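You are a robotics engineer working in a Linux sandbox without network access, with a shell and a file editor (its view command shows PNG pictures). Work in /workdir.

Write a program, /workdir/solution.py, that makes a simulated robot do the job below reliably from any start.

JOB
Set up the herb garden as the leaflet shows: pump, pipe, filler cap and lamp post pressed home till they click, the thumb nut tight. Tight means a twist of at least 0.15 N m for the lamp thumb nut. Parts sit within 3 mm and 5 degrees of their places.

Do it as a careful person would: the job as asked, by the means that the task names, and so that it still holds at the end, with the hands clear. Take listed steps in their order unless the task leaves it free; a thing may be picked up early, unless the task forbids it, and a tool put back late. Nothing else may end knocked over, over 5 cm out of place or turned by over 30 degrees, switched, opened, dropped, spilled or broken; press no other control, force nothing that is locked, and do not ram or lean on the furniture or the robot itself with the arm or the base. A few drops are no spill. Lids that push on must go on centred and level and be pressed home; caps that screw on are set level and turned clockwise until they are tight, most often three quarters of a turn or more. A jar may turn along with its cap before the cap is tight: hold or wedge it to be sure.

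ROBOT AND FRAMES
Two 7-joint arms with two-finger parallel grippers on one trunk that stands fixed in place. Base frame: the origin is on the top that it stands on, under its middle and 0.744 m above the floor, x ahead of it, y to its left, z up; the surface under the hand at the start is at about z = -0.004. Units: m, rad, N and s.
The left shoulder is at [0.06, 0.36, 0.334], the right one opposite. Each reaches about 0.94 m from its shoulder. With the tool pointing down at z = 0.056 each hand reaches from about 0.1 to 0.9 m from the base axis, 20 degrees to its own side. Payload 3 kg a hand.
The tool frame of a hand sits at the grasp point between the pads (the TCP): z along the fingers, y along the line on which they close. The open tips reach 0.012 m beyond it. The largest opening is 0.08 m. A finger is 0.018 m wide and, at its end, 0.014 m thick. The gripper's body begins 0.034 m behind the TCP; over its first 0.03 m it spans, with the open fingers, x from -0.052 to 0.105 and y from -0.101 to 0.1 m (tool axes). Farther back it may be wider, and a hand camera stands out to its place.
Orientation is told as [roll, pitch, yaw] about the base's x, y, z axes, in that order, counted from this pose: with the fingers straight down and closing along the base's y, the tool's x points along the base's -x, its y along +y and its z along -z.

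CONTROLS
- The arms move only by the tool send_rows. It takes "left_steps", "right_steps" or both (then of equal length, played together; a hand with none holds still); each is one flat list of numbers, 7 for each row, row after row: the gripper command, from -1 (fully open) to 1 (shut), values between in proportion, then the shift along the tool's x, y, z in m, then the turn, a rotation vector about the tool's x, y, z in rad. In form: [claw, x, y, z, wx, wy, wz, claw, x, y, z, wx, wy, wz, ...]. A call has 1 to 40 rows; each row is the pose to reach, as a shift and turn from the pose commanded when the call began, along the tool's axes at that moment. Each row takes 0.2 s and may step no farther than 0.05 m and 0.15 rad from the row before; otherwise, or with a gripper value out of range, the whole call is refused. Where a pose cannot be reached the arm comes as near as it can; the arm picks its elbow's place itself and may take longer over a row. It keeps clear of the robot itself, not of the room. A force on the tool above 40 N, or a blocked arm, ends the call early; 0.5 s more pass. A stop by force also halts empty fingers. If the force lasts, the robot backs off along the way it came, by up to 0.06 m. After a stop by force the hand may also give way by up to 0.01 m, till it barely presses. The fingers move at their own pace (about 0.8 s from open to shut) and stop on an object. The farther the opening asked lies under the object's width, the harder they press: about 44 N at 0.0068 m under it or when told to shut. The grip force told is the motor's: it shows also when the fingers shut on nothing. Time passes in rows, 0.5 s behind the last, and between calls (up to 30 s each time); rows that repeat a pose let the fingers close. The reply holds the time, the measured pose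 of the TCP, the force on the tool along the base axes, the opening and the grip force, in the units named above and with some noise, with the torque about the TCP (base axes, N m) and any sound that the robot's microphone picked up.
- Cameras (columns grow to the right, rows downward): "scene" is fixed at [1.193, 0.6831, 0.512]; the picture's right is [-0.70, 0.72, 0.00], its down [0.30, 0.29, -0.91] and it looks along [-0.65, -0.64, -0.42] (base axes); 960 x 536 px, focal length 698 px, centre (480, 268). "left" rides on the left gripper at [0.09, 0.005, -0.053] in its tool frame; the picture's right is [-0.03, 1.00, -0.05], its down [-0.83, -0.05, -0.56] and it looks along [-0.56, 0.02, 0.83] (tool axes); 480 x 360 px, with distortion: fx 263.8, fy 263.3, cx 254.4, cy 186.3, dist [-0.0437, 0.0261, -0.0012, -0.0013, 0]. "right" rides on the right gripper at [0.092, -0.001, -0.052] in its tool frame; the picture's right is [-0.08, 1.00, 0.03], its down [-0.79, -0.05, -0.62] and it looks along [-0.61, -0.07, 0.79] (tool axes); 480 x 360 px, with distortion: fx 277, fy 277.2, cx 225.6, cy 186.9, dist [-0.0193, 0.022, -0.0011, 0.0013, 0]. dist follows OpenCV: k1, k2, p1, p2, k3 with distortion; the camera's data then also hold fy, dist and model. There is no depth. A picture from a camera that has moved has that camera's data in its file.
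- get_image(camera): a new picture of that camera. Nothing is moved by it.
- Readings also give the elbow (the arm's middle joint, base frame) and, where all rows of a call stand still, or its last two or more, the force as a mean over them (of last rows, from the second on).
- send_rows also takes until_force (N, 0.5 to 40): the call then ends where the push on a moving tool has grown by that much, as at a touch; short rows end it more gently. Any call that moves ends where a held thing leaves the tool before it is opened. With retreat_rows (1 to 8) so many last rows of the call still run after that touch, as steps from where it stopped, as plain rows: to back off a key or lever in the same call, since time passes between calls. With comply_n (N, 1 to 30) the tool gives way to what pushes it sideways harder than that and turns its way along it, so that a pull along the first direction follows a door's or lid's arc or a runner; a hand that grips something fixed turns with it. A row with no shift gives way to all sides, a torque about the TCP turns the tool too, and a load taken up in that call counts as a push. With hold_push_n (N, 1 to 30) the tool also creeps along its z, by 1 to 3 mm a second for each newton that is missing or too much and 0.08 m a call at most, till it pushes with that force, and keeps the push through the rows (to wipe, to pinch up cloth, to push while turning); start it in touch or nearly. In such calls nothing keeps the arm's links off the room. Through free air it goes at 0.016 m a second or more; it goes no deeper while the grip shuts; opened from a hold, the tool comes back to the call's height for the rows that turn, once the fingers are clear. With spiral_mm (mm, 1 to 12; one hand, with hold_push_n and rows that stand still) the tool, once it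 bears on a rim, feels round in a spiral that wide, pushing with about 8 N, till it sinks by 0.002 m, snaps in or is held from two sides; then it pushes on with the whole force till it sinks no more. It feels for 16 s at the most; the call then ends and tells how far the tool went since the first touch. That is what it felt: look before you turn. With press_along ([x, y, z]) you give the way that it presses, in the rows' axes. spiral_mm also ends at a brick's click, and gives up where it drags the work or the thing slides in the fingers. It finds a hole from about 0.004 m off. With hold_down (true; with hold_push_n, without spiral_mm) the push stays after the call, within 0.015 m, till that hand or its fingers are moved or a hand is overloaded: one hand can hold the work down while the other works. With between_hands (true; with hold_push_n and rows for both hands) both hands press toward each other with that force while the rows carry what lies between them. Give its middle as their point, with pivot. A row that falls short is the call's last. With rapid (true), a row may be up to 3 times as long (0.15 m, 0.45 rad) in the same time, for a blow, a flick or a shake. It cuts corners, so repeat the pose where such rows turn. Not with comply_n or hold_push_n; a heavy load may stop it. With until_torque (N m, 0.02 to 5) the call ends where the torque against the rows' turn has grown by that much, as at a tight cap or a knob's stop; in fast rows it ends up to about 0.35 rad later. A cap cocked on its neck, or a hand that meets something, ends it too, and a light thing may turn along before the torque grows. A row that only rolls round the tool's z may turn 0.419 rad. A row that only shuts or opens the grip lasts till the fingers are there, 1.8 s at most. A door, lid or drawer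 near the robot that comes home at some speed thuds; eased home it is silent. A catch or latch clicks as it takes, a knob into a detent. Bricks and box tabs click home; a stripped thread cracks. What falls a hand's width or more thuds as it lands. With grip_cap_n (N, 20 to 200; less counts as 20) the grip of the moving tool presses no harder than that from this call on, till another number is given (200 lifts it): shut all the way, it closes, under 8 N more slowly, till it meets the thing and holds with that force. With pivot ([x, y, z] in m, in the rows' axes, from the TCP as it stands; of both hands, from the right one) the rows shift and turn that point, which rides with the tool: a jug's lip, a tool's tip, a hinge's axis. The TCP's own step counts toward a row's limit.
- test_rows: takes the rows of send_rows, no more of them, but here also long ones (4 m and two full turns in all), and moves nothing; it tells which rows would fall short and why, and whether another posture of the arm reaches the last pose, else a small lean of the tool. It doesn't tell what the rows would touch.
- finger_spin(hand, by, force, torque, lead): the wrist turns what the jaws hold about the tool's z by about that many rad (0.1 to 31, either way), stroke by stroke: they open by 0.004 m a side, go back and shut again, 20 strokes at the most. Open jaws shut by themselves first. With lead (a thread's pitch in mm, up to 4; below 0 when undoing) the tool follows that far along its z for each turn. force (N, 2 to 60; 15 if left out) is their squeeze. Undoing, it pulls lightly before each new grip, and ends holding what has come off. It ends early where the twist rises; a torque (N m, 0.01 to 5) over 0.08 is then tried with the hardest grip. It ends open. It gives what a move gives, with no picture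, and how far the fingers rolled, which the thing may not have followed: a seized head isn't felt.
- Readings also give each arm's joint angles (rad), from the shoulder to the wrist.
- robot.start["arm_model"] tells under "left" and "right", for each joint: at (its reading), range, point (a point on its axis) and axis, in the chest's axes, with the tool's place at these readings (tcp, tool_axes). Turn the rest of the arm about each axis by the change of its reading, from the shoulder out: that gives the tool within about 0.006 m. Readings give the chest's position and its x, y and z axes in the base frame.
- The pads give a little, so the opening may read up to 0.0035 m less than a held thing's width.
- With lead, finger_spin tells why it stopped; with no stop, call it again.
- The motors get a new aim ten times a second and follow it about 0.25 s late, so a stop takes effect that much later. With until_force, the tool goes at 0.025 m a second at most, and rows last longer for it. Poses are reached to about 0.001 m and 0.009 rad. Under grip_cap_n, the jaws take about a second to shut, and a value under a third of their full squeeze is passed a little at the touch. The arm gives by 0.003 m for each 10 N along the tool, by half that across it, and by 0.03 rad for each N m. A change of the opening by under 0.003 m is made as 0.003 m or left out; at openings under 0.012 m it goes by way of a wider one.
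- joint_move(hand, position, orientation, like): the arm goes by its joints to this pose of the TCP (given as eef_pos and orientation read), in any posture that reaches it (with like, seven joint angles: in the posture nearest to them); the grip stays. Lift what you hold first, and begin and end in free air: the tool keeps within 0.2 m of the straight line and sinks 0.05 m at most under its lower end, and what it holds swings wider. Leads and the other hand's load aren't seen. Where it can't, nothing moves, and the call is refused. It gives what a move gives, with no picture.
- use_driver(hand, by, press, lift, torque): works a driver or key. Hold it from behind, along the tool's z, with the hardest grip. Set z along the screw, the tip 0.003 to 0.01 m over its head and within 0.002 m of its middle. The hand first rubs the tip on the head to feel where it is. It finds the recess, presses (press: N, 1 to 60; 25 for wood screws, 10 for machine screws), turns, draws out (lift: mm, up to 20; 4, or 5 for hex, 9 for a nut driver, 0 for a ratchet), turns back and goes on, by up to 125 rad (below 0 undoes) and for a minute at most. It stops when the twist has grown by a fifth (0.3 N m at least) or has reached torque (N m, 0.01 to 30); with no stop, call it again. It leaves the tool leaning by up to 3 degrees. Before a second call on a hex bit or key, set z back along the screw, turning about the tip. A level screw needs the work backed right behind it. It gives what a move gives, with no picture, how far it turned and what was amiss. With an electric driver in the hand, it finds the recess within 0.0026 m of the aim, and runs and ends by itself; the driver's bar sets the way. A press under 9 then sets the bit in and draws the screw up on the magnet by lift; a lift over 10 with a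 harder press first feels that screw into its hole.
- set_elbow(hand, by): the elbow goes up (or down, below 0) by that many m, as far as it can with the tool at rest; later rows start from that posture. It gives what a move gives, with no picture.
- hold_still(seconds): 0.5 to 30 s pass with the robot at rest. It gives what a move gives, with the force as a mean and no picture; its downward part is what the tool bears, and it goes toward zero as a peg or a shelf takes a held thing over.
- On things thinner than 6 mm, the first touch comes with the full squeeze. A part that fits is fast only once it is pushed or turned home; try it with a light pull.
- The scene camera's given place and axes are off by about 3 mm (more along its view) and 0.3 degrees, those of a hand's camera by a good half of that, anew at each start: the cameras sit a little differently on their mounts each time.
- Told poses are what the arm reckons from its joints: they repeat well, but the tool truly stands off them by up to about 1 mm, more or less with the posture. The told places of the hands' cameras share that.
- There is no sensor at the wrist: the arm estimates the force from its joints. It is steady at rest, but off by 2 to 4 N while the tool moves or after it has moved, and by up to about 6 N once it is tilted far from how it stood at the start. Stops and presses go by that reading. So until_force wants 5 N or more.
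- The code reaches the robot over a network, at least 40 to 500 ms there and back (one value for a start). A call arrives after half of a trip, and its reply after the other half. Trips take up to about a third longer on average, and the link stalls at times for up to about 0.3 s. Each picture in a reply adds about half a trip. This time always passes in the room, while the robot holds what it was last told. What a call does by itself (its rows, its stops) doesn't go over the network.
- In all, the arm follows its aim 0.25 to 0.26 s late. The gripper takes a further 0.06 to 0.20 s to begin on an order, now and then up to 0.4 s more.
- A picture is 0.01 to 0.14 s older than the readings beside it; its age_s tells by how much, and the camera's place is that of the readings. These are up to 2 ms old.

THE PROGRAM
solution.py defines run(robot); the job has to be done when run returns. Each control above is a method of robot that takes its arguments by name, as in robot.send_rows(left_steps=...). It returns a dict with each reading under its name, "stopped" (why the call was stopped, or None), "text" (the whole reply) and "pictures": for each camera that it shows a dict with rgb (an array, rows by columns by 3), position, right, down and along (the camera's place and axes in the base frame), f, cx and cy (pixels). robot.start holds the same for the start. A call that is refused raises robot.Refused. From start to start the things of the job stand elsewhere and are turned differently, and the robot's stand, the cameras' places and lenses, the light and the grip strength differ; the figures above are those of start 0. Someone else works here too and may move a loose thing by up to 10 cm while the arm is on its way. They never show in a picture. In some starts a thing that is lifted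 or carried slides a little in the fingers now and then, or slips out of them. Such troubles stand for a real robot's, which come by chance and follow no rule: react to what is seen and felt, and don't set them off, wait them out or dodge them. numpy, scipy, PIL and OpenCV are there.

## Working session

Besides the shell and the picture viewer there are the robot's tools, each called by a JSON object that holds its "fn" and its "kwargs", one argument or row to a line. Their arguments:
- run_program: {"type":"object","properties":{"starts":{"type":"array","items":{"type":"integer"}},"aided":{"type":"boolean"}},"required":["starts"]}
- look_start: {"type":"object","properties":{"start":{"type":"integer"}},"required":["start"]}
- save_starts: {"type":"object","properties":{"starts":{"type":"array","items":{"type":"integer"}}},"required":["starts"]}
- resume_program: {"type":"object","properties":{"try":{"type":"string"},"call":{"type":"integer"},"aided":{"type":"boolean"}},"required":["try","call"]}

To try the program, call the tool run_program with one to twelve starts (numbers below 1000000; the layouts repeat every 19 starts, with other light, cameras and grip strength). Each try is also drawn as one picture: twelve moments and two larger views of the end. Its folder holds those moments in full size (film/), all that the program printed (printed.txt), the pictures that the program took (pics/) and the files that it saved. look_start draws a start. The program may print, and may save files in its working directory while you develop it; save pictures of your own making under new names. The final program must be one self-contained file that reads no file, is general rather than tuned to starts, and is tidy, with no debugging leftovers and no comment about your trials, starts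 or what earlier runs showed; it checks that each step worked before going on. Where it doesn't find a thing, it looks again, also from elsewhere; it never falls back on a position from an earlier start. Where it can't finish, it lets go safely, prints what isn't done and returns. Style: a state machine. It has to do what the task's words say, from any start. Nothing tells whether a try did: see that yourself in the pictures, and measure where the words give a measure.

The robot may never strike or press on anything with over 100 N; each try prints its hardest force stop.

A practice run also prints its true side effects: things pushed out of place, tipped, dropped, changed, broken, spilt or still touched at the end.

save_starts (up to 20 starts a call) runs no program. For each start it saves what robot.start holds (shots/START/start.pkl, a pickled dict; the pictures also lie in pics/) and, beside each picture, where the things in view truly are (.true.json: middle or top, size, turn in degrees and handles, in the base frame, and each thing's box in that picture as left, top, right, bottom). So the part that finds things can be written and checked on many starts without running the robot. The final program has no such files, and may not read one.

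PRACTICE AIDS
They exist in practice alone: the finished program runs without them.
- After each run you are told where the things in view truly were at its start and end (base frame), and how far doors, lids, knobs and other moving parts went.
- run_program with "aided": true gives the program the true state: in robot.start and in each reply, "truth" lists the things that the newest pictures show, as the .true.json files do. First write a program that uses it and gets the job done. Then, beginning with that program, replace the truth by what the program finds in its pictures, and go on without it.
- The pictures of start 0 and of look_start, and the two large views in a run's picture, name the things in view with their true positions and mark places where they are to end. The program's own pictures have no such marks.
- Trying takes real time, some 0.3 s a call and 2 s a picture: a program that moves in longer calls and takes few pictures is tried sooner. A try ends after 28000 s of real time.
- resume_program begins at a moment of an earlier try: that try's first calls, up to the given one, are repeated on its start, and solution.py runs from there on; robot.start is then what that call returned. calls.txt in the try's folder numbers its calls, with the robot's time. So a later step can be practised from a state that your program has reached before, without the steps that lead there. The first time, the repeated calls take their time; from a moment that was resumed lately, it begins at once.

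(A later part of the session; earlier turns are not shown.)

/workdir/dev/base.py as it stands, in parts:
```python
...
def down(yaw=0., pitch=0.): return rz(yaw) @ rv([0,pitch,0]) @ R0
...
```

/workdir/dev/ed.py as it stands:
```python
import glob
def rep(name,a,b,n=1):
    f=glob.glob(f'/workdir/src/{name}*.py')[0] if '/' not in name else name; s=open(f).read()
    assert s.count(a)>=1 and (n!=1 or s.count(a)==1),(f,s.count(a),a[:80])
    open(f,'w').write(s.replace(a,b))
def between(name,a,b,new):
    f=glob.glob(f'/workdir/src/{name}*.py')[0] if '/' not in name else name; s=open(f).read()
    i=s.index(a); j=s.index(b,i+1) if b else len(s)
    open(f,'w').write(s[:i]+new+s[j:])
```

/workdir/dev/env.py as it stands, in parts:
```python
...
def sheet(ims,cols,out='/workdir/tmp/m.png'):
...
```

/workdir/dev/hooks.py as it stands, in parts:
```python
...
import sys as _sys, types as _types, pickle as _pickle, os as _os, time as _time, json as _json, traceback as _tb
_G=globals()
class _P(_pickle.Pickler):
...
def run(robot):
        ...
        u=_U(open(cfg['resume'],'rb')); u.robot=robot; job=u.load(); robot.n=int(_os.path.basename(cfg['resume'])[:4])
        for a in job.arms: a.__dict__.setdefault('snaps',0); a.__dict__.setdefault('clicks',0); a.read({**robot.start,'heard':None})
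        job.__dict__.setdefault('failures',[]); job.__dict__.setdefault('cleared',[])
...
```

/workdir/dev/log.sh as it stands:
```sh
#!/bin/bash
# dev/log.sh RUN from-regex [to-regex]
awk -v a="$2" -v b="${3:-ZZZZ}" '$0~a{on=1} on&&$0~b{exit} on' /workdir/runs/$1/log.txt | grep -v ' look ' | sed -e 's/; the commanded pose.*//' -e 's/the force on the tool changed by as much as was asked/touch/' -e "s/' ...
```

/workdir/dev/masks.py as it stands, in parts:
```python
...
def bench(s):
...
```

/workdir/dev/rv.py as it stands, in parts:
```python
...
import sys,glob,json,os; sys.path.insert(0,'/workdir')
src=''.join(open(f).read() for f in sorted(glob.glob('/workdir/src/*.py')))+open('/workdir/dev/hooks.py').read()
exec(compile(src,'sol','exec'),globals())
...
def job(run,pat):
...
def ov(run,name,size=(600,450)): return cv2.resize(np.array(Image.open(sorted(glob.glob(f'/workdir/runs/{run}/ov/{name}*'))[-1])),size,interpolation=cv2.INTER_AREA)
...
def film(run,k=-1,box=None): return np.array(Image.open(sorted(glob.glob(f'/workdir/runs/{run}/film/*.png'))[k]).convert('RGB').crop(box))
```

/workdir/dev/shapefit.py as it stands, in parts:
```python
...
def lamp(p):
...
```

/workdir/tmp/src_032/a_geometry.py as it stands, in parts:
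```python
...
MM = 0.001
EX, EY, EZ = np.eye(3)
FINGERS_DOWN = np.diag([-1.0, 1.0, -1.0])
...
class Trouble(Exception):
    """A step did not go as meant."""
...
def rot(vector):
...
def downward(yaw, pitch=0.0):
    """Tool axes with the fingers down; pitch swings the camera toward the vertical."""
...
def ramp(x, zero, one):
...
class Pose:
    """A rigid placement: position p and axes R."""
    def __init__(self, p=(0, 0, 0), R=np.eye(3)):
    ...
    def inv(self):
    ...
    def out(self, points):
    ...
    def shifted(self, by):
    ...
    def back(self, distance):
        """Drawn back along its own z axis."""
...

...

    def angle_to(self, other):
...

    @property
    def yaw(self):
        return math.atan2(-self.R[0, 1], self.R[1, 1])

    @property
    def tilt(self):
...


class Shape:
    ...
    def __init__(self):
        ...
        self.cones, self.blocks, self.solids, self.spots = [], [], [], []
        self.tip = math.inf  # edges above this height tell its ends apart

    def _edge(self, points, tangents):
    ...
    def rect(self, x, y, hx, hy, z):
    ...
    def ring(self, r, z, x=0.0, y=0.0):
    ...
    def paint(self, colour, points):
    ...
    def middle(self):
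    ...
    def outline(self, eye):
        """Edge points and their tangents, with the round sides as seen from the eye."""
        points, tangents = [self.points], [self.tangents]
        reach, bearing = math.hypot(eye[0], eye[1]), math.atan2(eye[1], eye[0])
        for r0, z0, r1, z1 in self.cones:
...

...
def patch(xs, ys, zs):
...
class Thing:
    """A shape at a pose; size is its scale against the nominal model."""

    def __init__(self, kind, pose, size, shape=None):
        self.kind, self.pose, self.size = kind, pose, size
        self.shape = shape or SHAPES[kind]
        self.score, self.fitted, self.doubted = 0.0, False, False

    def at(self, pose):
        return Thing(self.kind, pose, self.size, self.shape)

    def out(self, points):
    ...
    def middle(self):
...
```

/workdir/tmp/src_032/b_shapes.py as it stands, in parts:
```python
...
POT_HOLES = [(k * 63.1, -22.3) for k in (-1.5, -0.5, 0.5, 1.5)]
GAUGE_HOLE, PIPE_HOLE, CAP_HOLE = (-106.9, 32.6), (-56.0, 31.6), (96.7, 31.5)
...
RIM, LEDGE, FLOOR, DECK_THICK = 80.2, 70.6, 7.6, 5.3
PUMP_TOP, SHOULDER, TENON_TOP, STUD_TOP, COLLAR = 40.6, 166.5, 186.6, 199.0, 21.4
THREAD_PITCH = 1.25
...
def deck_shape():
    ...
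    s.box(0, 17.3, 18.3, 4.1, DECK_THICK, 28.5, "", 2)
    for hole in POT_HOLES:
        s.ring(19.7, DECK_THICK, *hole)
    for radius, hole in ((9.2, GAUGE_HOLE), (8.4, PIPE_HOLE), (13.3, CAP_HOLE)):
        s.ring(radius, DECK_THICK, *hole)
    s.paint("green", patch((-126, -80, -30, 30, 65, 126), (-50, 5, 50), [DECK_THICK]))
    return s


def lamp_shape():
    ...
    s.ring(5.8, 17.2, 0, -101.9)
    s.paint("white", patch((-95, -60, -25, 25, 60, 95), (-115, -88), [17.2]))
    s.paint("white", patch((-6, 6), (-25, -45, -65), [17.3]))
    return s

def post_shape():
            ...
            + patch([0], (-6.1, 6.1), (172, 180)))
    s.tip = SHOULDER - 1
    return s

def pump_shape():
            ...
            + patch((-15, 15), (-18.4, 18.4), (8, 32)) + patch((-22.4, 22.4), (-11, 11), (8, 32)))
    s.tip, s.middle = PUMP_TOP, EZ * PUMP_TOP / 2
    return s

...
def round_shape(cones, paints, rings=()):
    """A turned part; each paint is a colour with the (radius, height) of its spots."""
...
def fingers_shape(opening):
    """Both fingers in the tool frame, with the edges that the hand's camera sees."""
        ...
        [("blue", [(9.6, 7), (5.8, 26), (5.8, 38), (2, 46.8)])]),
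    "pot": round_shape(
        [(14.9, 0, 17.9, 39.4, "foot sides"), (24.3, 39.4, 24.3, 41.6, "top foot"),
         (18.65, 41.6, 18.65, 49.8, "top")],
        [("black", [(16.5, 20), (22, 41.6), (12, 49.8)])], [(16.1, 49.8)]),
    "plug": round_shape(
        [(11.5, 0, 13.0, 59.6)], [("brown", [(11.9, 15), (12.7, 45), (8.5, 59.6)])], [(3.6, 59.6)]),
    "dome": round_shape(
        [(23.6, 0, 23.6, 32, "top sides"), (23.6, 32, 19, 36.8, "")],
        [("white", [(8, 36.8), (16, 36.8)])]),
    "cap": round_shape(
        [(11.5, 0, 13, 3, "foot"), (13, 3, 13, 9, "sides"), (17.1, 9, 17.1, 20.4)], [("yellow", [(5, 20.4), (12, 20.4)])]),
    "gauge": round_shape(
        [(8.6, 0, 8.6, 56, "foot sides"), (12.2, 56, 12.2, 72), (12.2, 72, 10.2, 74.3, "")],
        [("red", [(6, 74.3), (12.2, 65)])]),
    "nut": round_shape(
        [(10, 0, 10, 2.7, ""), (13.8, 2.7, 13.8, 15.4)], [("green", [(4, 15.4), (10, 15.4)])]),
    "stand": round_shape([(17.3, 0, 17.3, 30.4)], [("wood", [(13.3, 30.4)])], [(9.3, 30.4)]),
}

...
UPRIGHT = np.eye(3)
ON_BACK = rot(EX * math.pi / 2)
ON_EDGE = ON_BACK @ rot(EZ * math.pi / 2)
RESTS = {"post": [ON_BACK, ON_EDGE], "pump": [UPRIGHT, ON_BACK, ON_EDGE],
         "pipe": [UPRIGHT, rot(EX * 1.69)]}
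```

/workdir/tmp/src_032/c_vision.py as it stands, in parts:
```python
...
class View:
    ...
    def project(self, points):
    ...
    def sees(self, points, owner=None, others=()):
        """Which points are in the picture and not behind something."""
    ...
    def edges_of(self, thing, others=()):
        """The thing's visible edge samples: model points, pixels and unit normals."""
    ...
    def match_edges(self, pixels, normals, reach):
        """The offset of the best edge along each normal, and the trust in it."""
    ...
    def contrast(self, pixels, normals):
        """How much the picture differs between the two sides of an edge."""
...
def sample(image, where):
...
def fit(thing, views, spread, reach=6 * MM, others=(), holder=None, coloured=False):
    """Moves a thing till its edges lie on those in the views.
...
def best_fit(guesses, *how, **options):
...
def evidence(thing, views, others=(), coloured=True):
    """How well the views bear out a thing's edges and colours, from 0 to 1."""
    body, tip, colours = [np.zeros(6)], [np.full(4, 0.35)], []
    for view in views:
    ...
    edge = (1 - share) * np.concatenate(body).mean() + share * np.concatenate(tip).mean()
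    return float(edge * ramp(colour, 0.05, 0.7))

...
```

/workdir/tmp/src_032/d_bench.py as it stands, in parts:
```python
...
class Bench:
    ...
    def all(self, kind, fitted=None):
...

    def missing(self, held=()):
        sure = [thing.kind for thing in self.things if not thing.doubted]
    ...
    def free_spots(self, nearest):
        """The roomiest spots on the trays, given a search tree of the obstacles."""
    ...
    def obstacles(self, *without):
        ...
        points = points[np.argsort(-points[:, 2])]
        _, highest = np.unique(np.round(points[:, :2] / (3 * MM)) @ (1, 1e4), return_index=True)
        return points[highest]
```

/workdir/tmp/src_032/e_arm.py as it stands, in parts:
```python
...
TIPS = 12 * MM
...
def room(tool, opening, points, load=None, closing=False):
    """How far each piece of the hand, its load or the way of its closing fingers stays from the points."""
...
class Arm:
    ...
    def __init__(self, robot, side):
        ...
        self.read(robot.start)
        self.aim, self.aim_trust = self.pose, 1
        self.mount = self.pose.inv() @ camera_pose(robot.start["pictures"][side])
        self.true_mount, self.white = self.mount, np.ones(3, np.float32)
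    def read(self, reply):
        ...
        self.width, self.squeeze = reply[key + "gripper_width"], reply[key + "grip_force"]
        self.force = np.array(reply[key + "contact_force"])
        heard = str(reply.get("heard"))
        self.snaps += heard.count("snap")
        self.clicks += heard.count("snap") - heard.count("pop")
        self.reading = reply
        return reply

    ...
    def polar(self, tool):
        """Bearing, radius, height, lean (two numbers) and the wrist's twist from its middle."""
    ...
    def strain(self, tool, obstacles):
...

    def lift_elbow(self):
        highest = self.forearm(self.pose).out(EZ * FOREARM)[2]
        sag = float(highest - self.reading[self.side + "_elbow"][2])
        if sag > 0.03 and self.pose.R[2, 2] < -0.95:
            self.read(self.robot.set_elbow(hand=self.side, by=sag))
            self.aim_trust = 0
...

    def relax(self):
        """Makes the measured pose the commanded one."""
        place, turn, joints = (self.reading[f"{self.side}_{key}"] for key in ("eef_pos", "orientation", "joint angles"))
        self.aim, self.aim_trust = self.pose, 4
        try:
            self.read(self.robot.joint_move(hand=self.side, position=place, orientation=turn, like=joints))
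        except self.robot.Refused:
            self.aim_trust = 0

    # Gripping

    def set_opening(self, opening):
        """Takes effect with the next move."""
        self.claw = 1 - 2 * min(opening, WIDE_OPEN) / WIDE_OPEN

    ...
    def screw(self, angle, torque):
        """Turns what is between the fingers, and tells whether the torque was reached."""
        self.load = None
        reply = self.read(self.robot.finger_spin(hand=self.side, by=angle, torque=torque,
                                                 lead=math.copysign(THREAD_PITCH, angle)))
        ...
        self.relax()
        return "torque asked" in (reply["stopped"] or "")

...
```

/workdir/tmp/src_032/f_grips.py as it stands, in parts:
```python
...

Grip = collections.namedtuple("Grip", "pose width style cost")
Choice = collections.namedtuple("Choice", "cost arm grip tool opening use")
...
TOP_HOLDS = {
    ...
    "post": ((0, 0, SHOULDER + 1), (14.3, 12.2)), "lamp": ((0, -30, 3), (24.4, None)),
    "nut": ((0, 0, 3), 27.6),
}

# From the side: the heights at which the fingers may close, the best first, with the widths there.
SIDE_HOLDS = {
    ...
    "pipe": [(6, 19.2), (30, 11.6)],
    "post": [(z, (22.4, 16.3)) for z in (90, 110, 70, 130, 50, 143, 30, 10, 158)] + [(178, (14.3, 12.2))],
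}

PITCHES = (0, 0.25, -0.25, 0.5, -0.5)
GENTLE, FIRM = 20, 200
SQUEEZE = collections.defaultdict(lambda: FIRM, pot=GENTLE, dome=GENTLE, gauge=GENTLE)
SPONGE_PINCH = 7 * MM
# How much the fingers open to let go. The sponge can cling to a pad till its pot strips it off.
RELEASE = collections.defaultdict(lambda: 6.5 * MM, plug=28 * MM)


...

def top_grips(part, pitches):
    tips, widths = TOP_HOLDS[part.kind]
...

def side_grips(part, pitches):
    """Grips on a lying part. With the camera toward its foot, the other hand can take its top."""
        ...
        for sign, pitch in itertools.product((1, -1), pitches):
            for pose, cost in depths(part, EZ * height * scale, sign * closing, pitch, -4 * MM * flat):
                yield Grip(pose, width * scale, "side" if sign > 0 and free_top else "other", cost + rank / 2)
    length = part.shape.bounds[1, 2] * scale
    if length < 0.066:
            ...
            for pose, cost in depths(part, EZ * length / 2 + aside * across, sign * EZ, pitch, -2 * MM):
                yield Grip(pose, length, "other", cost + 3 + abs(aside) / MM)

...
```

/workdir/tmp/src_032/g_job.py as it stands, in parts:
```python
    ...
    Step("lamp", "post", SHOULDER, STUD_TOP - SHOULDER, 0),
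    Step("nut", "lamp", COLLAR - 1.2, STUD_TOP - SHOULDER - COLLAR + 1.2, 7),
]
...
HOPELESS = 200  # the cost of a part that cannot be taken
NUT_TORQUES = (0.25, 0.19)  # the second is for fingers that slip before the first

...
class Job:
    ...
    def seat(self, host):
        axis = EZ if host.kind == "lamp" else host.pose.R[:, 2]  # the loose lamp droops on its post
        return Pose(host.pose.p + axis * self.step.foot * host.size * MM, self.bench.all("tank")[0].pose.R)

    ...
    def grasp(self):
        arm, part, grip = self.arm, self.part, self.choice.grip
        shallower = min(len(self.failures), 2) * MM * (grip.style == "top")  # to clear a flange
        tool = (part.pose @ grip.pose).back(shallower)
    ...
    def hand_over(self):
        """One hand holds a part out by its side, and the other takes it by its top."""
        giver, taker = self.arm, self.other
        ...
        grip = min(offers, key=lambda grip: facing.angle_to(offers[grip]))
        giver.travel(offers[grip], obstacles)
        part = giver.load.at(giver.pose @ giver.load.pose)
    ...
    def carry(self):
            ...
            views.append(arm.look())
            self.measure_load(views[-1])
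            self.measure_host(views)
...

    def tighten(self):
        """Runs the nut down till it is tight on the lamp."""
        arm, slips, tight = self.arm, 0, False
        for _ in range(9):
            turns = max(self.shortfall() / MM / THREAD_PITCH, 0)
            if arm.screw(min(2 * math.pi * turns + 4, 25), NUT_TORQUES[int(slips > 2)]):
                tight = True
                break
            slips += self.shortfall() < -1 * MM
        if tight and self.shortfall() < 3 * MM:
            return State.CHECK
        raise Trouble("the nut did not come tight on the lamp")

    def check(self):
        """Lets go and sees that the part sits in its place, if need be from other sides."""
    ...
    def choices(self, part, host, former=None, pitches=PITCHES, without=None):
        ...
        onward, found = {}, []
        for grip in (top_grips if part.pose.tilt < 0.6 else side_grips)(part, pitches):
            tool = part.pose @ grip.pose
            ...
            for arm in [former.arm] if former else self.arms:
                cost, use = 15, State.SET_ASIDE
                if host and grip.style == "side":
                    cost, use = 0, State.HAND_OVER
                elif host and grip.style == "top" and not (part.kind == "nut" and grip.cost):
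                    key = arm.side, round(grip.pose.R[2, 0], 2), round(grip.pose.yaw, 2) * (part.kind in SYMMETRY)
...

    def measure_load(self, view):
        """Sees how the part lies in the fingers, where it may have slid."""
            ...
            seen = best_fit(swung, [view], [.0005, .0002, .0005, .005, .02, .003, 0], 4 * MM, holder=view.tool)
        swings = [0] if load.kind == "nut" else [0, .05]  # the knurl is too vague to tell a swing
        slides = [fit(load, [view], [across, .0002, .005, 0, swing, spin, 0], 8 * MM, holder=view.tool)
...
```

```bash
cd /workdir && cat > tmp/p.py <<'E'
exec(open('/workdir/dev/ed.py').read())
# geometry
rep('a','''        self.tip = math.inf  # edges above this height tell its ends apart
''','''        self.telling = None  # the corners of a box round the edges that tell which way it lies
        self.underside = None  # the edges from this one on show only from below
''')
rep('a','''        points, tangents = [self.points], [self.tangents]
''','''        last = self.underside if eye[2] > 0 else None
        points, tangents = [self.points[:last]], [self.tangents[:last]]
''')
rep('a','''    def __init__(self, kind, pose, size, shape=None):
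        self.kind, self.pose, self.size = kind, pose, size
''','''    def __init__(self, kind, pose, size, shape=None, fallen=False):
        self.kind, self.pose, self.size, self.fallen = kind, pose, size, fallen
''')
rep('a','return Thing(self.kind, pose, self.size, self.shape)','return Thing(self.kind, pose, self.size, self.shape, self.fallen)')
# shapes
rep('b','''    for hole in POT_HOLES:
        s.ring(19.7, DECK_THICK, *hole)
    for radius, hole in ((9.2, GAUGE_HOLE), (8.4, PIPE_HOLE), (13.3, CAP_HOLE)):
        s.ring(radius, DECK_THICK, *hole)
    s.paint("green", patch((-126, -80, -30, 30, 65, 126), (-50, 5, 50), [DECK_THICK]))
''','''    holes = [(19.7, hole) for hole in POT_HOLES] + [(9.2, GAUGE_HOLE), (8.4, PIPE_HOLE), (13.3, CAP_HOLE)]
    for face in (DECK_THICK, 0):
        s.underside = len(s.points)
        for radius, hole in holes:
            s.ring(radius, face, *hole)
    s.rect(0, 0, 133.4, 57.0, 0)
    s.paint("green", patch((-126, -80, -30, 30, 65, 126), (-50, 5, 50), (0, DECK_THICK)))
''')
rep('b','''    s.paint("white", patch((-95, -60, -25, 25, 60, 95), (-115, -88), [17.2]))
    s.paint("white", patch((-6, 6), (-25, -45, -65), [17.3]))
''','''    s.underside = len(s.points)
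    s.rect(0, -101.4, 106, 22.7, 0.9)
    s.rect(0, -47, 12.2, 31, 0)
    for x, y in itertools.product(88.1 - 13.93 * np.arange(14), (-110.5, -96)):
        s.rect(x, y, 2.6, 3.4, 0)
    s.telling = (-98, -120, -1), (98, -83, 18)
    s.paint("white", patch((-95, -60, -25, 25, 60, 95), (-115, -88), [17.2]))
    s.paint("white", patch((-95, -60, -25, 25, 60, 95), (-103, -86), [0]))
    s.paint("white", patch((-6, 6), (-25, -45, -65), (0, 17.3)))
''')
rep('b','    s.tip = SHOULDER - 1\n','    s.telling = (-12, -12, SHOULDER - 1), (12, 12, STUD_TOP)\n')
rep('b','    s.tip, s.middle = PUMP_TOP, EZ * PUMP_TOP / 2\n','    s.telling = (-6, -6, PUMP_TOP), (6, 6, 51)\n    s.middle = EZ * PUMP_TOP / 2\n')
between('b','    "pot": round_shape(','    "stand":','''    "pot": round_shape(
        [(14.9, 0, 17.9, 39.4, "foot sides"), (24.3, 39.4, 24.3, 41.6, "top foot"),
         (18.65, 41.6, 18.65, 49.8, "top")],
        [("black", [(16.5, 20), (22, 41.6), (12, 49.8), (12, 0)])], [(16.1, 49.8)]),
    "plug": round_shape(
        [(11.5, 0, 13.0, 59.6)], [("brown", [(11.9, 15), (12.7, 45), (8.5, 59.6), (7, 0)])], [(3.6, 59.6)]),
    "dome": round_shape(
        [(23.6, 0, 23.6, 32, "top sides"), (23.6, 32, 19, 36.8, "")],
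        [("white", [(8, 36.8), (16, 36.8), (8, 0), (16, 0)])], [(22.6, 0)]),
    "cap": round_shape(
        [(11.5, 0, 13, 3, "foot"), (13, 3, 13, 9, "sides"), (17.1, 9, 17.1, 20.4)],
        [("yellow", [(5, 20.4), (12, 20.4), (8, 0)])]),
    "gauge": round_shape(
        [(8.6, 0, 8.6, 56, "foot sides"), (12.2, 56, 12.2, 72), (12.2, 72, 10.2, 74.3, "")],
        [("red", [(6, 74.3), (12.2, 65)])]),
    "nut": round_shape(
        [(10, 0, 10, 2.7, ""), (13.8, 2.7, 13.8, 15.4)], [("green", [(4, 15.4), (10, 15.4), (7, 0)])]),
''')
between('b','RESTS = {"post"',None,'''OVERTURNED = rot(EY * math.pi)
RESTS = {"post": [ON_BACK, ON_EDGE], "pump": [UPRIGHT, ON_BACK, ON_EDGE],
         "pipe": [UPRIGHT, rot(EX * 1.69)]}
FALLS = {"pot": [rot(EX * 1.34), OVERTURNED], "plug": [rot(EX * 1.55), OVERTURNED], "gauge": [rot(EX * 1.51)],
         "deck": [rot(EX * 0.3) @ OVERTURNED], "lamp": [OVERTURNED],
         **dict.fromkeys(("dome", "cap", "nut"), [ON_BACK, OVERTURNED])}


def rests(kind, fallen):
    """The ways in which a part may lie."""
    return RESTS.get(kind, [UPRIGHT]) + FALLS.get(kind, []) * fallen


''')
# vision
between('c','    body, tip, colours =','    return float(edge * ramp(colour','''    body, telling, colours = [np.zeros(6)], [np.full(4, 0.35)], []
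    box = len(rests(thing.kind, thing.fallen)) > 1 and thing.shape.telling
    for view in views:
        local, pixels, normals = view.edges_of(thing, others)
        if len(pixels):
            gap, trust = view.match_edges(pixels, normals, 2.0)
            tells = ((local > box[0]) & (local < box[1])).all(1) if box else np.zeros(len(local), bool)
            body.append((ramp(trust, 0.05, 0.35) * np.exp(-0.5 * (gap / 1.1) ** 2))[~tells])
            telling.append(ramp(view.contrast(pixels, normals), 4, 18)[tells])
        for name, local in thing.shape.spots * coloured:
            spots = thing.out(local)
            spots = spots[view.sees(spots, thing, others)]
            if len(spots):
                colours.append(sample(view.colour(name), view.project(spots)[None])[0])
    colour = np.concatenate(colours).mean() if colours else 1 - 0.5 * coloured
    share = 0.35 * bool(box)
    edge = (1 - share) * np.concatenate(body).mean() + share * np.concatenate(telling).mean()
''')
# arm
rep('e','''        """Turns what is between the fingers, and tells whether the torque was reached."""''','''        """Turns what is between the fingers. Tells how far, and whether the torque was reached."""''')
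rep('e','hand=self.side, by=angle, torque=torque,','hand=self.side, by=float(angle), torque=torque,')
rep('e','''        return "torque asked" in (reply["stopped"] or "")''','''        return math.copysign(reply["fingers rolled"], angle), "torque asked" in (reply["stopped"] or "")''')
# grips
rep('f','''# From the side: the heights''','''# The same from below, for a part that lies upside down.
FOOT_HOLDS = {
    "deck": ((0, -22.3, 9), (26.5, None)), "pot": ((0, 0, 16), 32.2), "plug": ((0, 0, 14), 23.6),
    "dome": ((0, 0, 16), 47.2), "cap": ((0, 0, 17.5), 34.2), "lamp": ((0, -62, 14), (24.4, None)),
    "nut": ((0, 0, 12.5), 27.6),
}

# From the side: the heights''')
rep('f','"nut": ((0, 0, 3), 27.6),','"nut": ((0, 0, 4.5), 27.6),')
rep('f',''' + [(178, (14.3, 12.2))],
}
''',''' + [(178, (14.3, 12.2))],
    "pot": [(18, 33.6), (8, 32.2)],
    "plug": [(24, 24.3), (12, 23.8), (48, 25.4)],
    "gauge": [(38, 17.2), (20, 17.2), (64, 24.4)],
    "dome": [(24, 47.2)], "cap": [(15, 34.2)], "nut": [(9, 27.6)],
}

# A squat part on its side drops onto its foot when it is put down turned by this much.
RIGHTING = {"dome": 0.95, "cap": 0.75, "nut": 0.7}
''')
between('f','def top_grips(','def side_grips(','''def grips_of(part, pitches):
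    if 0.7 < part.pose.tilt < 2.5:
        return side_grips(part, pitches)
    return end_grips(part, pitches, "top" if part.pose.tilt < 1 else "foot")


def end_grips(part, pitches, end):
    holds, facing = (TOP_HOLDS, UPRIGHT) if end == "top" else (FOOT_HOLDS, OVERTURNED)
    tips, widths = holds.get(part.kind, (None, (None, None)))
    for (spin, width), pitch in itertools.product(spins(widths), pitches):
        if part.kind == "lamp" and math.sin(spin) > 0:
            continue  # its bar would blind the camera
        lift = TIPS * math.cos(pitch) + 9 * MM * abs(math.sin(pitch))
        pose = Pose(np.array(tips) * part.size * MM, facing) @ Pose(EZ * lift, downward(spin, pitch))
        style = "fit" if end == "top" else "shift" if pitch else "pass"
        yield Grip(pose, width * part.size * MM, style, 8 * abs(pitch))


''')
rep('f','''            for pose, cost in depths(part, EZ * height * scale, sign * closing, pitch, -4 * MM * flat):
                yield Grip(pose, width * scale, "side" if sign > 0 and free_top else "other", cost + rank / 2)
''','''            style = "pass" if sign > 0 and free_top else "shift"
            if part.kind in RIGHTING and sign < 0 and not pitch:
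                style = "right"
            for pose, cost in depths(part, EZ * height * scale, sign * closing, pitch, -4 * MM * flat):
                yield Grip(pose, width * scale, style, cost + rank / 2)
''')
rep('f','yield Grip(pose, length, "other",','yield Grip(pose, length, "shift",')
rep('f','''Grip = collections.namedtuple("Grip", "pose width style cost")''','''# A grip's style tells what it is good for: to fit the part, to pass it to the other hand,
# to right it, or only to shift it.
Grip = collections.namedtuple("Grip", "pose width style cost")''')
# job
rep('g','for grip in (top_grips if part.pose.tilt < 0.6 else side_grips)(part, pitches):','for grip in grips_of(part, pitches):')
rep('g','''                cost, use = 15, State.SET_ASIDE
                if host and grip.style == "side":
                    cost, use = 0, State.HAND_OVER
                elif host and grip.style == "top" and''','''                cost, use = 0 if grip.style == "right" else 15, State.SET_ASIDE
                if host and grip.style == "pass":
                    cost, use = 0, State.HAND_OVER
                elif host and grip.style == "fit" and''')
between('g','        """One hand holds a part out by its side','        giver.travel(offers[grip], obstacles)','''        """One hand holds a part out beside the garden, and the other takes it by its top."""
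        giver, taker = self.arm, self.other
        obstacles = self.bench.obstacles()
        grips = list(end_grips(giver.load, [0], "top"))
        pitch = -math.acos((giver.load.pose @ grips[0].pose).R[2, 2].clip(-1, 1)) / 2
        beside = np.clip(self.bench.tank.pose.p[1] + 0.22 * giver.sign, -0.26, 0.26)
        meeting = Pose((0.52, beside, 0.34), downward(-taker.sign * math.pi / 2, pitch))
        facing = Pose(R=downward(-giver.sign * math.pi / 2, pitch))
        offers = {grip: meeting @ (giver.load.pose @ grip.pose).inv() for grip in grips}
        fingers = fingers_shape(giver.width).skin * MM
        grip = min(offers, key=lambda grip: facing.angle_to(offers[grip])
                   + crowding(giver.load.pose @ grip.pose, grip.width, fingers))
''')
rep('g','self.bench.all("tank")[0]','self.bench.tank',3)
rep('d','''    def missing(self, held=()):''','''    @property
    def tank(self):
        return self.all("tank")[0]

    def missing(self, held=()):''')
rep('g','STUD_TOP - SHOULDER - COLLAR + 1.2, 7),','STUD_TOP - SHOULDER - COLLAR + 1.2, 6.2),')
between('g','    def tighten(self):','    def check(self):','''    def tighten(self):
        """Runs the nut down till it is tight on the lamp. Where it binds too early, it is backed off."""
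        arm, turned = self.arm, 0
        for _ in range(14):
            torque = NUT_TORQUES[turned > 2 * NUT_TRAVEL]
            angle, tight = arm.screw(np.clip(2 * math.pi * self.shortfall() / MM / THREAD_PITCH + 5, 5, 25), torque)
            turned += angle
            if tight and (turned > NUT_TRAVEL or self.shortfall() < 2 * MM):
                return State.CHECK
            if tight:
                turned += arm.screw(-math.pi, torque)[0]
        raise Trouble("the nut did not come tight on the lamp")

''')
rep('g','''NUT_TORQUES = (0.25, 0.19)''','''NUT_TRAVEL = 28  # the least that the nut turns on its way down
NUT_TORQUES = (0.25, 0.19)''')
rep('g','self.measure_load(views[-1])','self.measure_load(views)')
between('g','    def measure_load(self, view):','        swings = [0]','''    def measure_load(self, views):
        """Sees how the part lies in the fingers, where it may have slid."""
        arm, view = self.arm, views[-1]
        load = view.blockers.pop()
        spin = 0.05 if load.kind == "pump" else 0.001
        seen = fit(load, [view], [.0001, .0002, .0003, 0, 0, spin, 0], 1.5 * MM, holder=view.tool)
        if load.kind == "post" and len(views) == 1:  # its swing shows at its foot while that is clear of the socket
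            swung = [load.at(load.pose.turned(rot(view.tool.R[:, 1] * angle), view.tool.p))
                     for angle in np.linspace(-0.15, 0.15, 13)]
            seen = best_fit(swung, [view], [.0005, .0002, .002, .005, .02, .003, 0], 4 * MM, holder=view.tool)
''')
E
python3 tmp/p.py && grep -n "fingers rolled" runs/032_start73/calls.txt | head -2; grep -rn "fingers rolled\|keys" runs/01[5-9]*/printed.txt runs/020*/printed.txt | head -5 | cut -c1-300; cat dev/exp.sh; ls runs/032_start47/st | grep choose | tr '\n' ' '
```

```text
#!/bin/bash
# dev/exp.sh state.pkl script.py : solution = dev build whose job runs script's exp(job)
cd /workdir; echo "{\"resume\":\"$1\"}" > dev/cfg.json
(cat src/*.py; sed 's/^    job.run()/    exp(job)/' dev/hooks.py; cat $2) > solution.py
0031_choose_pump.pkl 0053_choose_pipe.pkl 0087_choose_deck.pkl 0108_choose_pot.pkl 0129_choose_pot.pkl 0151_choose_pot.pkl 0173_choose_pot.pkl 0195_choose_plug.pkl 0217_choose_plug.pkl 0238_choose_plug.pkl 0259_choose_plug.pkl 0280_choose_dome.pkl 0301_choose_dome.pkl 0322_choose_dome.pkl 0343_choose_dome.pkl 0364_choose_cap.pkl 0385_choose_gauge.pkl 0406_choose_post.pkl 0441_choose_lamp.pkl 0463_choose_nut.pkl 0490_choose_-.pkl 
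```

```bash
cd /workdir && sed -i 's/(grip.style == "top")  # to clear/(grip.style == "fit")  # to clear/' src/g_job.py && grep -n '"top"\|"side"\|"other"' src/f_grips.py src/g_job.py | cut -c1-140; cat > dev/mess.py <<'E'

def _pick(job,kind,k=0,pitches=(0,)):
    parts=[p for p in job.bench.all(kind,False) if p.pose.tilt<.1 and p not in _USED]
    cs=[(job.choices(p,None,pitches=pitches),p) for p in parts]; cs=[c for c in cs if c[0]] or [(job.choices(p,None),p) for p in parts]
    job.part,job.host=min(cs,key=lambda c:c[0][0].cost)[1],None; _USED.append(job.part)
    for _ in range(4):
        if job.approach() is State.GRASP: break
    job.grasp()
_USED=[]
def _invert(job,kind):
    _pick(job,kind); e=end_grips
    _G['end_grips']=lambda p,pi,end:e(p,pi,'foot')
    try: job.hand_over()
    finally: _G['end_grips']=e
    job.part.pose=Pose(job.part.pose.p,OVERTURNED); job.set_aside(); job.part.fallen=True
def _lay(job,kind,where=None,pitch=1.3):
    _pick(job,kind); arm=job.arm; ob=job.bench.obstacles()
    spots=[s for s in job.bench.free_spots(cKDTree(ob[:,:2])) if s[1]*arm.sign>0] if where is None else [where[:2]]
    for xy in spots:
        for z in (.075,.095,.115):
            for yaw in (arm.sign*1.57,arm.sign*2.2,3.14):
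                t=Pose((*xy,(job.bench.table if where is None else where[2])+z),downward(yaw,pitch)); t=t.back(arm.load.middle[2])
                if room(t,.08,ob).min()>.006 and arm.strain(t,ob)<20 and arm.reaches(t.shifted(EZ*.1),t):
                    arm.travel(t,ob); pose=arm.pose@arm.load.pose; arm.let_go(.03); job.leave(pose.shifted(-EZ*(z-.02))); job.part.fallen=True; return
    raise Trouble('no spot')
E
cat dev/mess.py > tmp/e.py; cat >> tmp/e.py <<'E'
def exp(job):
    for t in job.bench.things: t.fallen=False
    for fn,kind in ((_invert,'nut'),(_invert,'cap'),(_invert,'dome'),(_invert,'pot'),(_invert,'plug'),(_lay,'gauge'),(_lay,'plug'),(_lay,'pot'),(_lay,'dome')):
        try: fn(job,kind)
        except Trouble as e:
            print(kind,e); job.recover()
            if any(a.load for a in job.arms): return
        _P(open(f'st/{job.robot.n:04d}_mess.pkl','wb')).dump(job)
    job.survey()
E
dev/exp.sh /workdir/runs/032_start47/st/0108_choose_pot.pkl tmp/e.py; python3 - <<'E'
import re
s=open('/workdir/dev/hooks.py').read()
if 'Thing.fallen' not in s: open('/workdir/dev/hooks.py','w').write(s.replace("_G=globals()","_G=globals(); Thing.fallen=False"))
E
```

```text
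src/f_grips.py:60:    return end_grips(part, pitches, "top" if part.pose.tilt < 1 else "foot")
src/f_grips.py:64:    holds, facing = (TOP_HOLDS, UPRIGHT) if end == "top" else (FOOT_HOLDS, OVERTURNED)
src/f_grips.py:71:        style = "fit" if end == "top" else "shift" if pitch else "pass"
src/g_job.py:203:        grips = list(end_grips(giver.load, [0], "top"))
```

{"fn": "resume_program", "kwargs": {
  "try": "032_start47",
  "call": 108,
  "aided": true
}}

```text
start 47: the program ran to its end; ended at 290 s after 55 calls; force stops 0; side effects: hg filler is still touched; picture: runs/033_start47/film.png
truly, at the start (base frame, m): herb garden tank middle [0.465, -0.022, 0.038], turned 93.0 degrees; planting deck middle [0.586, -0.422, 0.017], turned -5.0 degrees; net pot middle [0.57, -0.287, 0.027], turned 88.0 degrees; seed plug middle [0.693, -0.243, 0.032]; sprouting dome middle [0.699, -0.333, 0.021], turned 103.0 degrees; net pot middle [0.679, -0.05, 0.027], turned -78.0 degrees; seed plug middle [0.732, -0.258, 0.032]; sprouting dome middle [0.628, -0.312, 0.021], turned -10.0 degrees; net pot middle [0.654, 0.02, 0.027], turned -49.0 degrees; seed plug middle [0.624, -0.259, 0.032]; sprouting dome middle [0.472, -0.301, 0.021], turned -27.0 degrees; net pot middle [0.628, 0.11, 0.027], turned -54.0 degrees; seed plug middle [0.406, -0.193, 0.028]; sprouting dome middle [0.675, -0.118, 0.021], turned -168.0 degrees; water gauge middle [0.538, 0.229, 0.039], turned 174.0 degrees; grow lamp middle [0.499, 0.324, 0.013], turned -167.0 degrees
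truly, at the end (base frame, m): herb garden tank middle [0.465, -0.022, 0.038], turned 93.0 degrees; planting deck middle [0.48, -0.021, 0.081], turned 93.0 degrees; net pot middle [0.57, -0.287, 0.027], turned 88.0 degrees; seed plug middle [0.693, -0.243, 0.032]; sprouting dome middle [0.699, -0.333, 0.021], turned 103.0 degrees; net pot middle [0.679, -0.05, 0.027], turned -78.0 degrees; seed plug middle [0.732, -0.258, 0.032]; sprouting dome middle [0.628, -0.312, 0.021], turned -10.0 degrees; net pot middle [0.654, 0.02, 0.027], turned -49.0 degrees; seed plug middle [0.624, -0.259, 0.032]; sprouting dome middle [0.472, -0.301, 0.021], turned -27.0 degrees; net pot middle [0.628, 0.11, 0.027], turned -54.0 degrees; seed plug middle [0.406, -0.193, 0.028]; sprouting dome middle [0.675, -0.118, 0.021], turned -168.0 degrees; water gauge middle [0.537, 0.229, 0.039], turned 174.0 degrees; grow lamp middle [0.499, 0.324, 0.013], turned -167.0 degrees
cap the right hand fell short: out of reach
```

```bash
cd /workdir && dev/log.sh 033_start47 '^' | cut -c1-130 | sed -n '9,24p;42,60p'; cat > tmp/t.py <<'E'
exec(open('/workdir/dev/rv.py').read())
r='033_start47'
names=[os.path.basename(f)[:-4] for f in sorted(glob.glob(f'/workdir/runs/{r}/ov/*'))]
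print(names)
ims=[ov(r,n+'.',(400,300)) for n in [names[2],names[3],names[-1]]]+[cv2.resize(film(r),(480,300))]
sheet(ims,2)
E
dev/py tmp/t.py
```

```text
  116 t208 L n3  p(426.8,221.8,54.2) F(0,1,2) w40.8 g0.1
  117 t210 L n9 {uf: 6} p(426.7,222.0,19.1) F(-0,0,1) w40.8 g0.1
  118 t211 L n2 {grip_cap_n: 200} p(426.6,221.9,19.1) F(-0,0,1) w26.7 g31
  119 t213 L n4  p(426.0,221.9,68.7) F(-0,0,-2) w26.7 g31
HAND_OVER pot call 119 t213 wall17
  120 t217 L n17  p(520.8,216.3,340.4) F(-0,-0,2) w26.7 g31
  121 t221 R n16  p(521.7,70.6,341.5) F(0,-2,-1) w59.9 g0
  122 t222 R n3  p(521.3,110.1,340.6) F(1,-1,-0) w59.9 g0.1
    fit hand_over nut s0.59 d(0.7,0.9,-0.6) a(0,-1.7,0) -> p(520.6,200.3,339.5) tilt90.1
  124 t223 R n4  p(521.7,160.6,310.1) F(0,-1,-1) w59.9 g0.1
    fit hand_over nut s0.55 d(-0.1,-0.3,-0.8) a(-0.1,0.1,0) -> p(520.7,201.2,339.9) tilt90.1
  126 t225 R n3  p(521.8,171.9,340.4) F(0,0,-2) w42.9 g0
  127 t227 R n8 {uf: 6} p(520.4,202.0,339.9) F(1,-1,-1) w42.9 g0.1
  128 t228 R n2 {grip_cap_n: 200} p(520.8,201.5,340.0) F(0,-1,-1) w26.7 g31
  129 t230 L n2  p(520.4,216.3,340.3) F(1,-0,2) w46.7 g0
  130 t231 L n5  p(519.7,316.9,340.2) F(3,-0,1) w46.7 g0
  146 t260 L n4  p(685.3,409.8,76.2) F(-0,1,-1) w32.4 g31
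HAND_OVER pot call 146 t260 wall83
  147 t265 L n18  p(520.5,217.1,341.0) F(2,1,1) w32.4 g31
  148 t268 R n16  p(520.9,68.7,341.4) F(0,-1,-1) w59.7 g0
  149 t270 R n4  p(519.6,107.7,341.9) F(-1,-1,-1) w59.7 g0.1
    fit hand_over cap s0.68 d(-1.0,0.3,0) a(-0.2,1.4,0) -> p(520.9,193.8,340.6) tilt89.7
  151 t272 R n4  p(520.7,158.2,311.0) F(-0,-1,-1) w59.7 g0
    fit hand_over cap s0.72 d(0,-0.5,-0.8) a(-0.3,-0.5,0) -> p(521.1,194.6,341.0) tilt89.4
  153 t274 R n3  p(520.8,168.9,341.3) F(-0,-1,-3) w49.7 g0
  154 t276 R n8 {uf: 6} p(520.8,199.3,341.5) F(1,-1,-1) w49.7 g0
  155 t277 R n2 {grip_cap_n: 200} p(520.9,199.3,341.4) F(1,-2,-2) w32.4 g31
  156 t279 L n2  p(520.4,217.4,340.6) F(2,1,2) w52.4 g0
  157 t280 L n5  p(519.9,318.2,340.2) F(2,-1,2) w52.4 g0.1
  158 t283 L n11  p(440.0,580.1,309.8) F(0,-0,1) w52.4 g0
SET_ASIDE pot call 158 t283 wall110
  159 t286 R n19  p(489.7,227.3,341.9) F(-0,-2,-1) w32.4 g31 >> right hand out of reach, approached as far as the arm can: row 6 (
!! TROUBLE the right hand fell short: out of reach
RECOVER pot call 159 t286 wall114
  160 t287 Ljoint_move n0  p(439.9,580.1,309.9) F(0,0,-0) w52.4 g0
['0112_nut', '0115_nut', '0123_nut', '0125_nut', '0139_cap', '0142_cap', '0150_cap', '0152_cap']
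```

View /workdir/tmp/m.png

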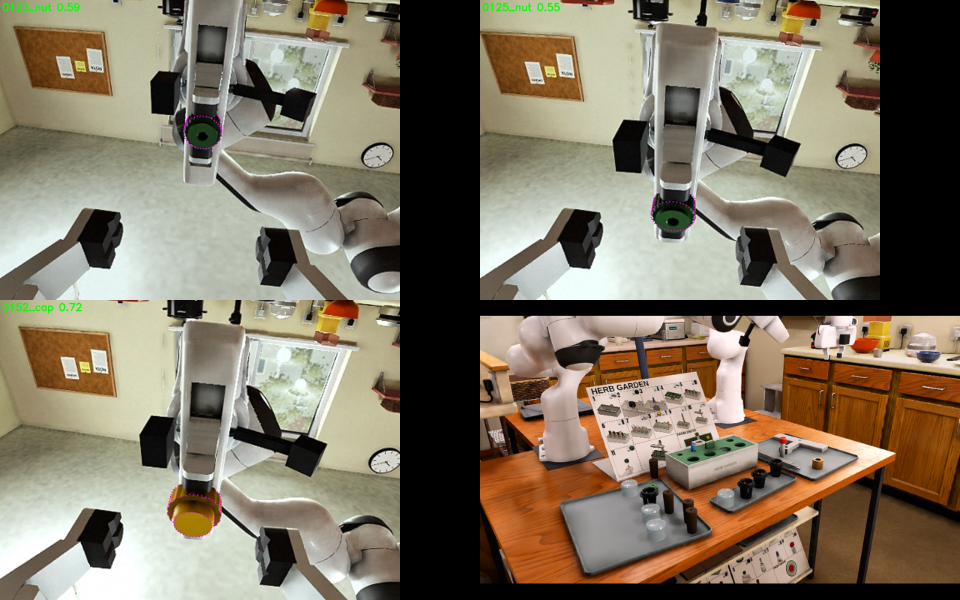

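```bash
cd /workdir && grep -E "^  159 " runs/033_start47/log.txt | cut -c1-700; head -3 runs/033_start47/calls.txt | cut -c1-200; cat > tmp/t.py <<'E'
exec(open('/workdir/dev/rv.py').read())
for f in sorted(os.listdir('/workdir/runs/033_start47/st')):
    j=job('033_start47',f); a=j.arms[1]; print(f,a.reading['right_joint angles'],a.polar(a.pose),a.reading['right_elbow'])
import pickle
s=pickle.load(open('/workdir/shots/0/start.pkl','rb')); print([x['range'] for x in s['arm_model']['right']['joints']] if 'joints' in s['arm_model']['right'] else s['arm_model']['right'])
E
dev/py tmp/t.py
```

```text
  159 t286 R n19  p(489.7,227.3,341.9) F(-0,-2,-1) w32.4 g31 >> right hand out of reach, approached as far as the arm can: row 6 (row 6: joint 1 at its end (1 is at the shoulder); short by 0.013 m and 0.227 rad)
1 2.6 s send_rows
2 4.8 s send_rows
3 4.8 s get_image
0108_approach_pot.pkl [0.675, 0.248, 0.023, 2.307, -0.021, 0.588, -0.906] [ 0.7   0.53  0.14 -0.01  0.    0.14] [0.182, -0.2599, 0.6199]
0115_grasp_pot.pkl [-0.007, -0.342, -0.494, 2.45, -0.194, 1.004, -0.368] [-0.52  0.44  0.31 -0.   -0.   -0.26] [0.0219, -0.399, 0.6559]
0119_hand_over_pot.pkl [-0.007, -0.342, -0.494, 2.45, -0.194, 1.004, -0.368] [-0.52  0.44  0.31 -0.   -0.   -0.26] [0.0219, -0.399, 0.6559]
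0131_set_aside_pot.pkl [1.223, 0.442, -0.578, 1.922, 2.19, 1.223, -2.323] [ 0.88  0.73  0.34  1.02 -1.19 -0.08] [0.17, -0.189, 0.5901]
0135_approach_pot.pkl [0.806, 0.318, -0.459, 2.543, 0.417, 0.344, -1.862] [ 0.27  0.45  0.07 -0.    0.    0.78] [0.2031, -0.263, 0.6111]
0135_mess.pkl [0.806, 0.318, -0.459, 2.543, 0.417, 0.344, -1.862] [ 0.27  0.45  0.07 -0.    0.    0.78] [0.2031, -0.263, 0.6111]
0142_grasp_pot.pkl [0.237, -0.405, -0.728, 2.45, -0.311, 1.023, -0.279] [-0.53  0.44  0.31  0.    0.   -0.26] [0.007, -0.4291, 0.649]
0146_hand_over_pot.pkl [0.237, -0.405, -0.728, 2.45, -0.311, 1.023, -0.279] [-0.53  0.44  0.31  0.    0.   -0.26] [0.007, -0.4291, 0.649]
0158_set_aside_pot.pkl [2.775, -1.564, -1.536, 2.032, 0.166, -0.108, -1.719] [ 0.88  0.72  0.34  0.99 -1.23 -0.11] [0.3849, -0.396, 0.339]
0159_recover_pot.pkl [2.855, -1.29, -1.604, 1.806, -1.162, 0.588, 0.319] [ 0.94  0.73  0.34  0.55 -0.7  -0.62] [0.3749, -0.367, 0.4189]
0163_end.pkl [2.855, -1.211, -1.515, 1.752, -1.045, 0.675, 0.293] [ 0.94  0.73  0.41  0.55 -0.7  -0.62] [0.365, -0.3641, 0.45]
{'at': [0.21031, 0.04398, 0.08674, 1.94883, -0.00593, 1.14703, 0.29758], 'range': [[-2.86234, 2.86234], [-1.72788, 1.72788], [-2.86234, 2.86234], [0.10472, 3.03687], [-2.86234, 2.86234], [-0.57596, 3.12414], [-3.64774, 2.07694]], 'point': [[0.06, -0.36, 0.0], [0.06, -0.36, 0.0], [0.0736, -0.3571, 0.3157], [0.1524, -0.333, 0.3121], [0.5196, -0.2203, 0.2301], [0.5196, -0.2203, 0.2301], [0.6039, -0.1944, 0.1233]], 'axis': [[0.0, 0.0, 1.0], [-0.2088, 0.978, 0.0], [0.043, 0.0092, 0.999], [-0.2926, 0.9562, 0.0038], [0.8719, 0.2684, -0.4095], [-0.2949, 0.9555, -0.0016], [0.0022, -0.001, -1.0]], 'slides': [False, False, False, False, False, False, False], 'tcp': [0.6042, -0.1945, 0.0233], 'tool_axes': [[-1.0, -0.0019, -0.0022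], [-0.0019, 1.0, -0.001], [0.0022, -0.001, -1.0]]}
```

```bash
cd /workdir && cat > tmp/p.py <<'E'
exec(open('/workdir/dev/ed.py').read())
between('e','    def lift_elbow(self):','        highest =','''    def lift_elbow(self):
        """Undoes a sagging or wound-up posture."""
        if max(map(abs, self.joints[:3])) > 2.3 and self.pose.p[2] > 0.3:
            self.joint_move(self.home.shifted(EZ * 0.12), self.easy_joints)
''')
between('e','    def relax(self):','    # Gripping','''    def relax(self):
        """Makes the measured pose the commanded one."""
        self.joint_move(self.pose, self.joints)

    def joint_move(self, goal, like):
        turn = Rotation.from_matrix(goal.R @ FINGERS_DOWN).as_euler("xyz")
        try:
            self.read(self.robot.joint_move(hand=self.side, position=goal.p.tolist(), orientation=turn.tolist(),
                                            like=like))
            self.aim, self.aim_trust = goal, 4
        except self.robot.Refused:
            self.aim, self.aim_trust = self.pose, 0

''')
rep('e','''        self.force = np.array(reply[key + "contact_force"])
''','''        self.joints, self.elbow = reply[key + "joint angles"], reply[key + "elbow"]
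''')
rep('e','        self.reading = reply\n','')
rep('e','self.reading[self.side + "_elbow"][2]','self.elbow[2]')
rep('e','''        self.aim, self.aim_trust = self.pose, 1
''','''        self.aim, self.aim_trust, self.easy_joints = self.pose, 1, self.joints
''')
between('g','        beside = np.clip(','        offers = {','''        place = Pose((0.52, np.clip(self.bench.tank.pose.p[1] + 0.2 * giver.sign, -0.24, 0.24), 0.34))
        bearing = np.mean([arm.polar(place)[0] for arm in self.arms])
        meeting, facing = (Pose(place.p, downward(bearing - arm.sign * math.pi / 2, pitch)) for arm in (taker, giver))
''')
rep('/workdir/dev/hooks.py',"a.__dict__.setdefault('snaps',0);","a.__dict__.setdefault('easy_joints',[0.1,-0.1,0.05,2.2,0,1.0,0.2]); a.__dict__.setdefault('snaps',0);")
E
python3 tmp/p.py; grep -n "\.force\|\.reading" src/*.py dev/hooks.py; cat dev/mess.py > tmp/e.py; cat >> tmp/e.py <<'E'
def exp(job):
    job.set_aside(); job.part.fallen=True
    for fn,kind in ((_invert,'dome'),(_invert,'pot'),(_invert,'plug'),(_lay,'gauge'),(_lay,'plug'),(_lay,'pot'),(_lay,'dome')):
        try: fn(job,kind)
        except Trouble as e:
            print(kind,e); job.recover()
            if any(a.load for a in job.arms): return
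        _P(open(f'st/{job.robot.n:04d}_mess.pkl','wb')).dump(job)
    job.survey()
E
dev/exp.sh /workdir/runs/033_start47/st/0158_set_aside_pot.pkl tmp/e.py; wc -l runs/033_start47/calls.txt
```

```text
163 runs/033_start47/calls.txt
```

{"fn": "resume_program", "kwargs": {
  "try": "033_start47",
  "call": 158,
  "aided": true
}}

```text
start 47: the program ran to its end; ended at 580 s after 168 calls; force stops 0; side effects: none; picture: runs/034_start47/film.png
truly, at the start (base frame, m): herb garden tank middle [0.465, -0.022, 0.038], turned 93.0 degrees; planting deck middle [0.586, -0.422, 0.017], turned -5.0 degrees; net pot middle [0.57, -0.287, 0.027], turned 88.0 degrees; seed plug middle [0.693, -0.243, 0.032]; sprouting dome middle [0.699, -0.333, 0.021], turned 103.0 degrees; net pot middle [0.679, -0.05, 0.027], turned -78.0 degrees; seed plug middle [0.732, -0.258, 0.032]; sprouting dome middle [0.628, -0.312, 0.021], turned -10.0 degrees; net pot middle [0.654, 0.02, 0.027], turned -49.0 degrees; seed plug middle [0.624, -0.259, 0.032]; sprouting dome middle [0.472, -0.301, 0.021], turned -27.0 degrees; net pot middle [0.628, 0.11, 0.027], turned -54.0 degrees; seed plug middle [0.406, -0.193, 0.028]; sprouting dome middle [0.675, -0.118, 0.021], turned -168.0 degrees; water gauge middle [0.538, 0.229, 0.039], turned 174.0 degrees; grow lamp middle [0.499, 0.324, 0.013], turned -167.0 degrees
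truly, at the end (base frame, m): herb garden tank middle [0.465, -0.022, 0.038], turned 93.0 degrees; planting deck middle [0.48, -0.021, 0.081], turned 93.0 degrees; net pot middle [0.599, 0.249, 0.027], turned -73.0 degrees; seed plug middle [0.523, -0.365, 0.015]; sprouting dome middle [0.699, -0.333, 0.021], turned 103.0 degrees; net pot middle [0.679, -0.05, 0.027], turned -78.0 degrees; seed plug middle [0.732, -0.258, 0.032]; sprouting dome middle [0.602, -0.324, 0.021], turned 146.0 degrees; net pot middle [0.654, 0.02, 0.027], turned -49.0 degrees; seed plug middle [0.66, 0.397, 0.032]; sprouting dome middle [0.648, 0.337, 0.021], turned -17.0 degrees; net pot middle [0.636, 0.082, 0.022], turned 29.0 degrees; seed plug middle [0.406, -0.193, 0.028]; sprouting dome middle [0.675, -0.118, 0.021], turned -168.0 degrees; water gauge middle [0.608, 0.303, 0.018], turned -40.0 degrees; grow lamp middle [0.499, 0.324, 0.013], turned -167.0 degrees
```

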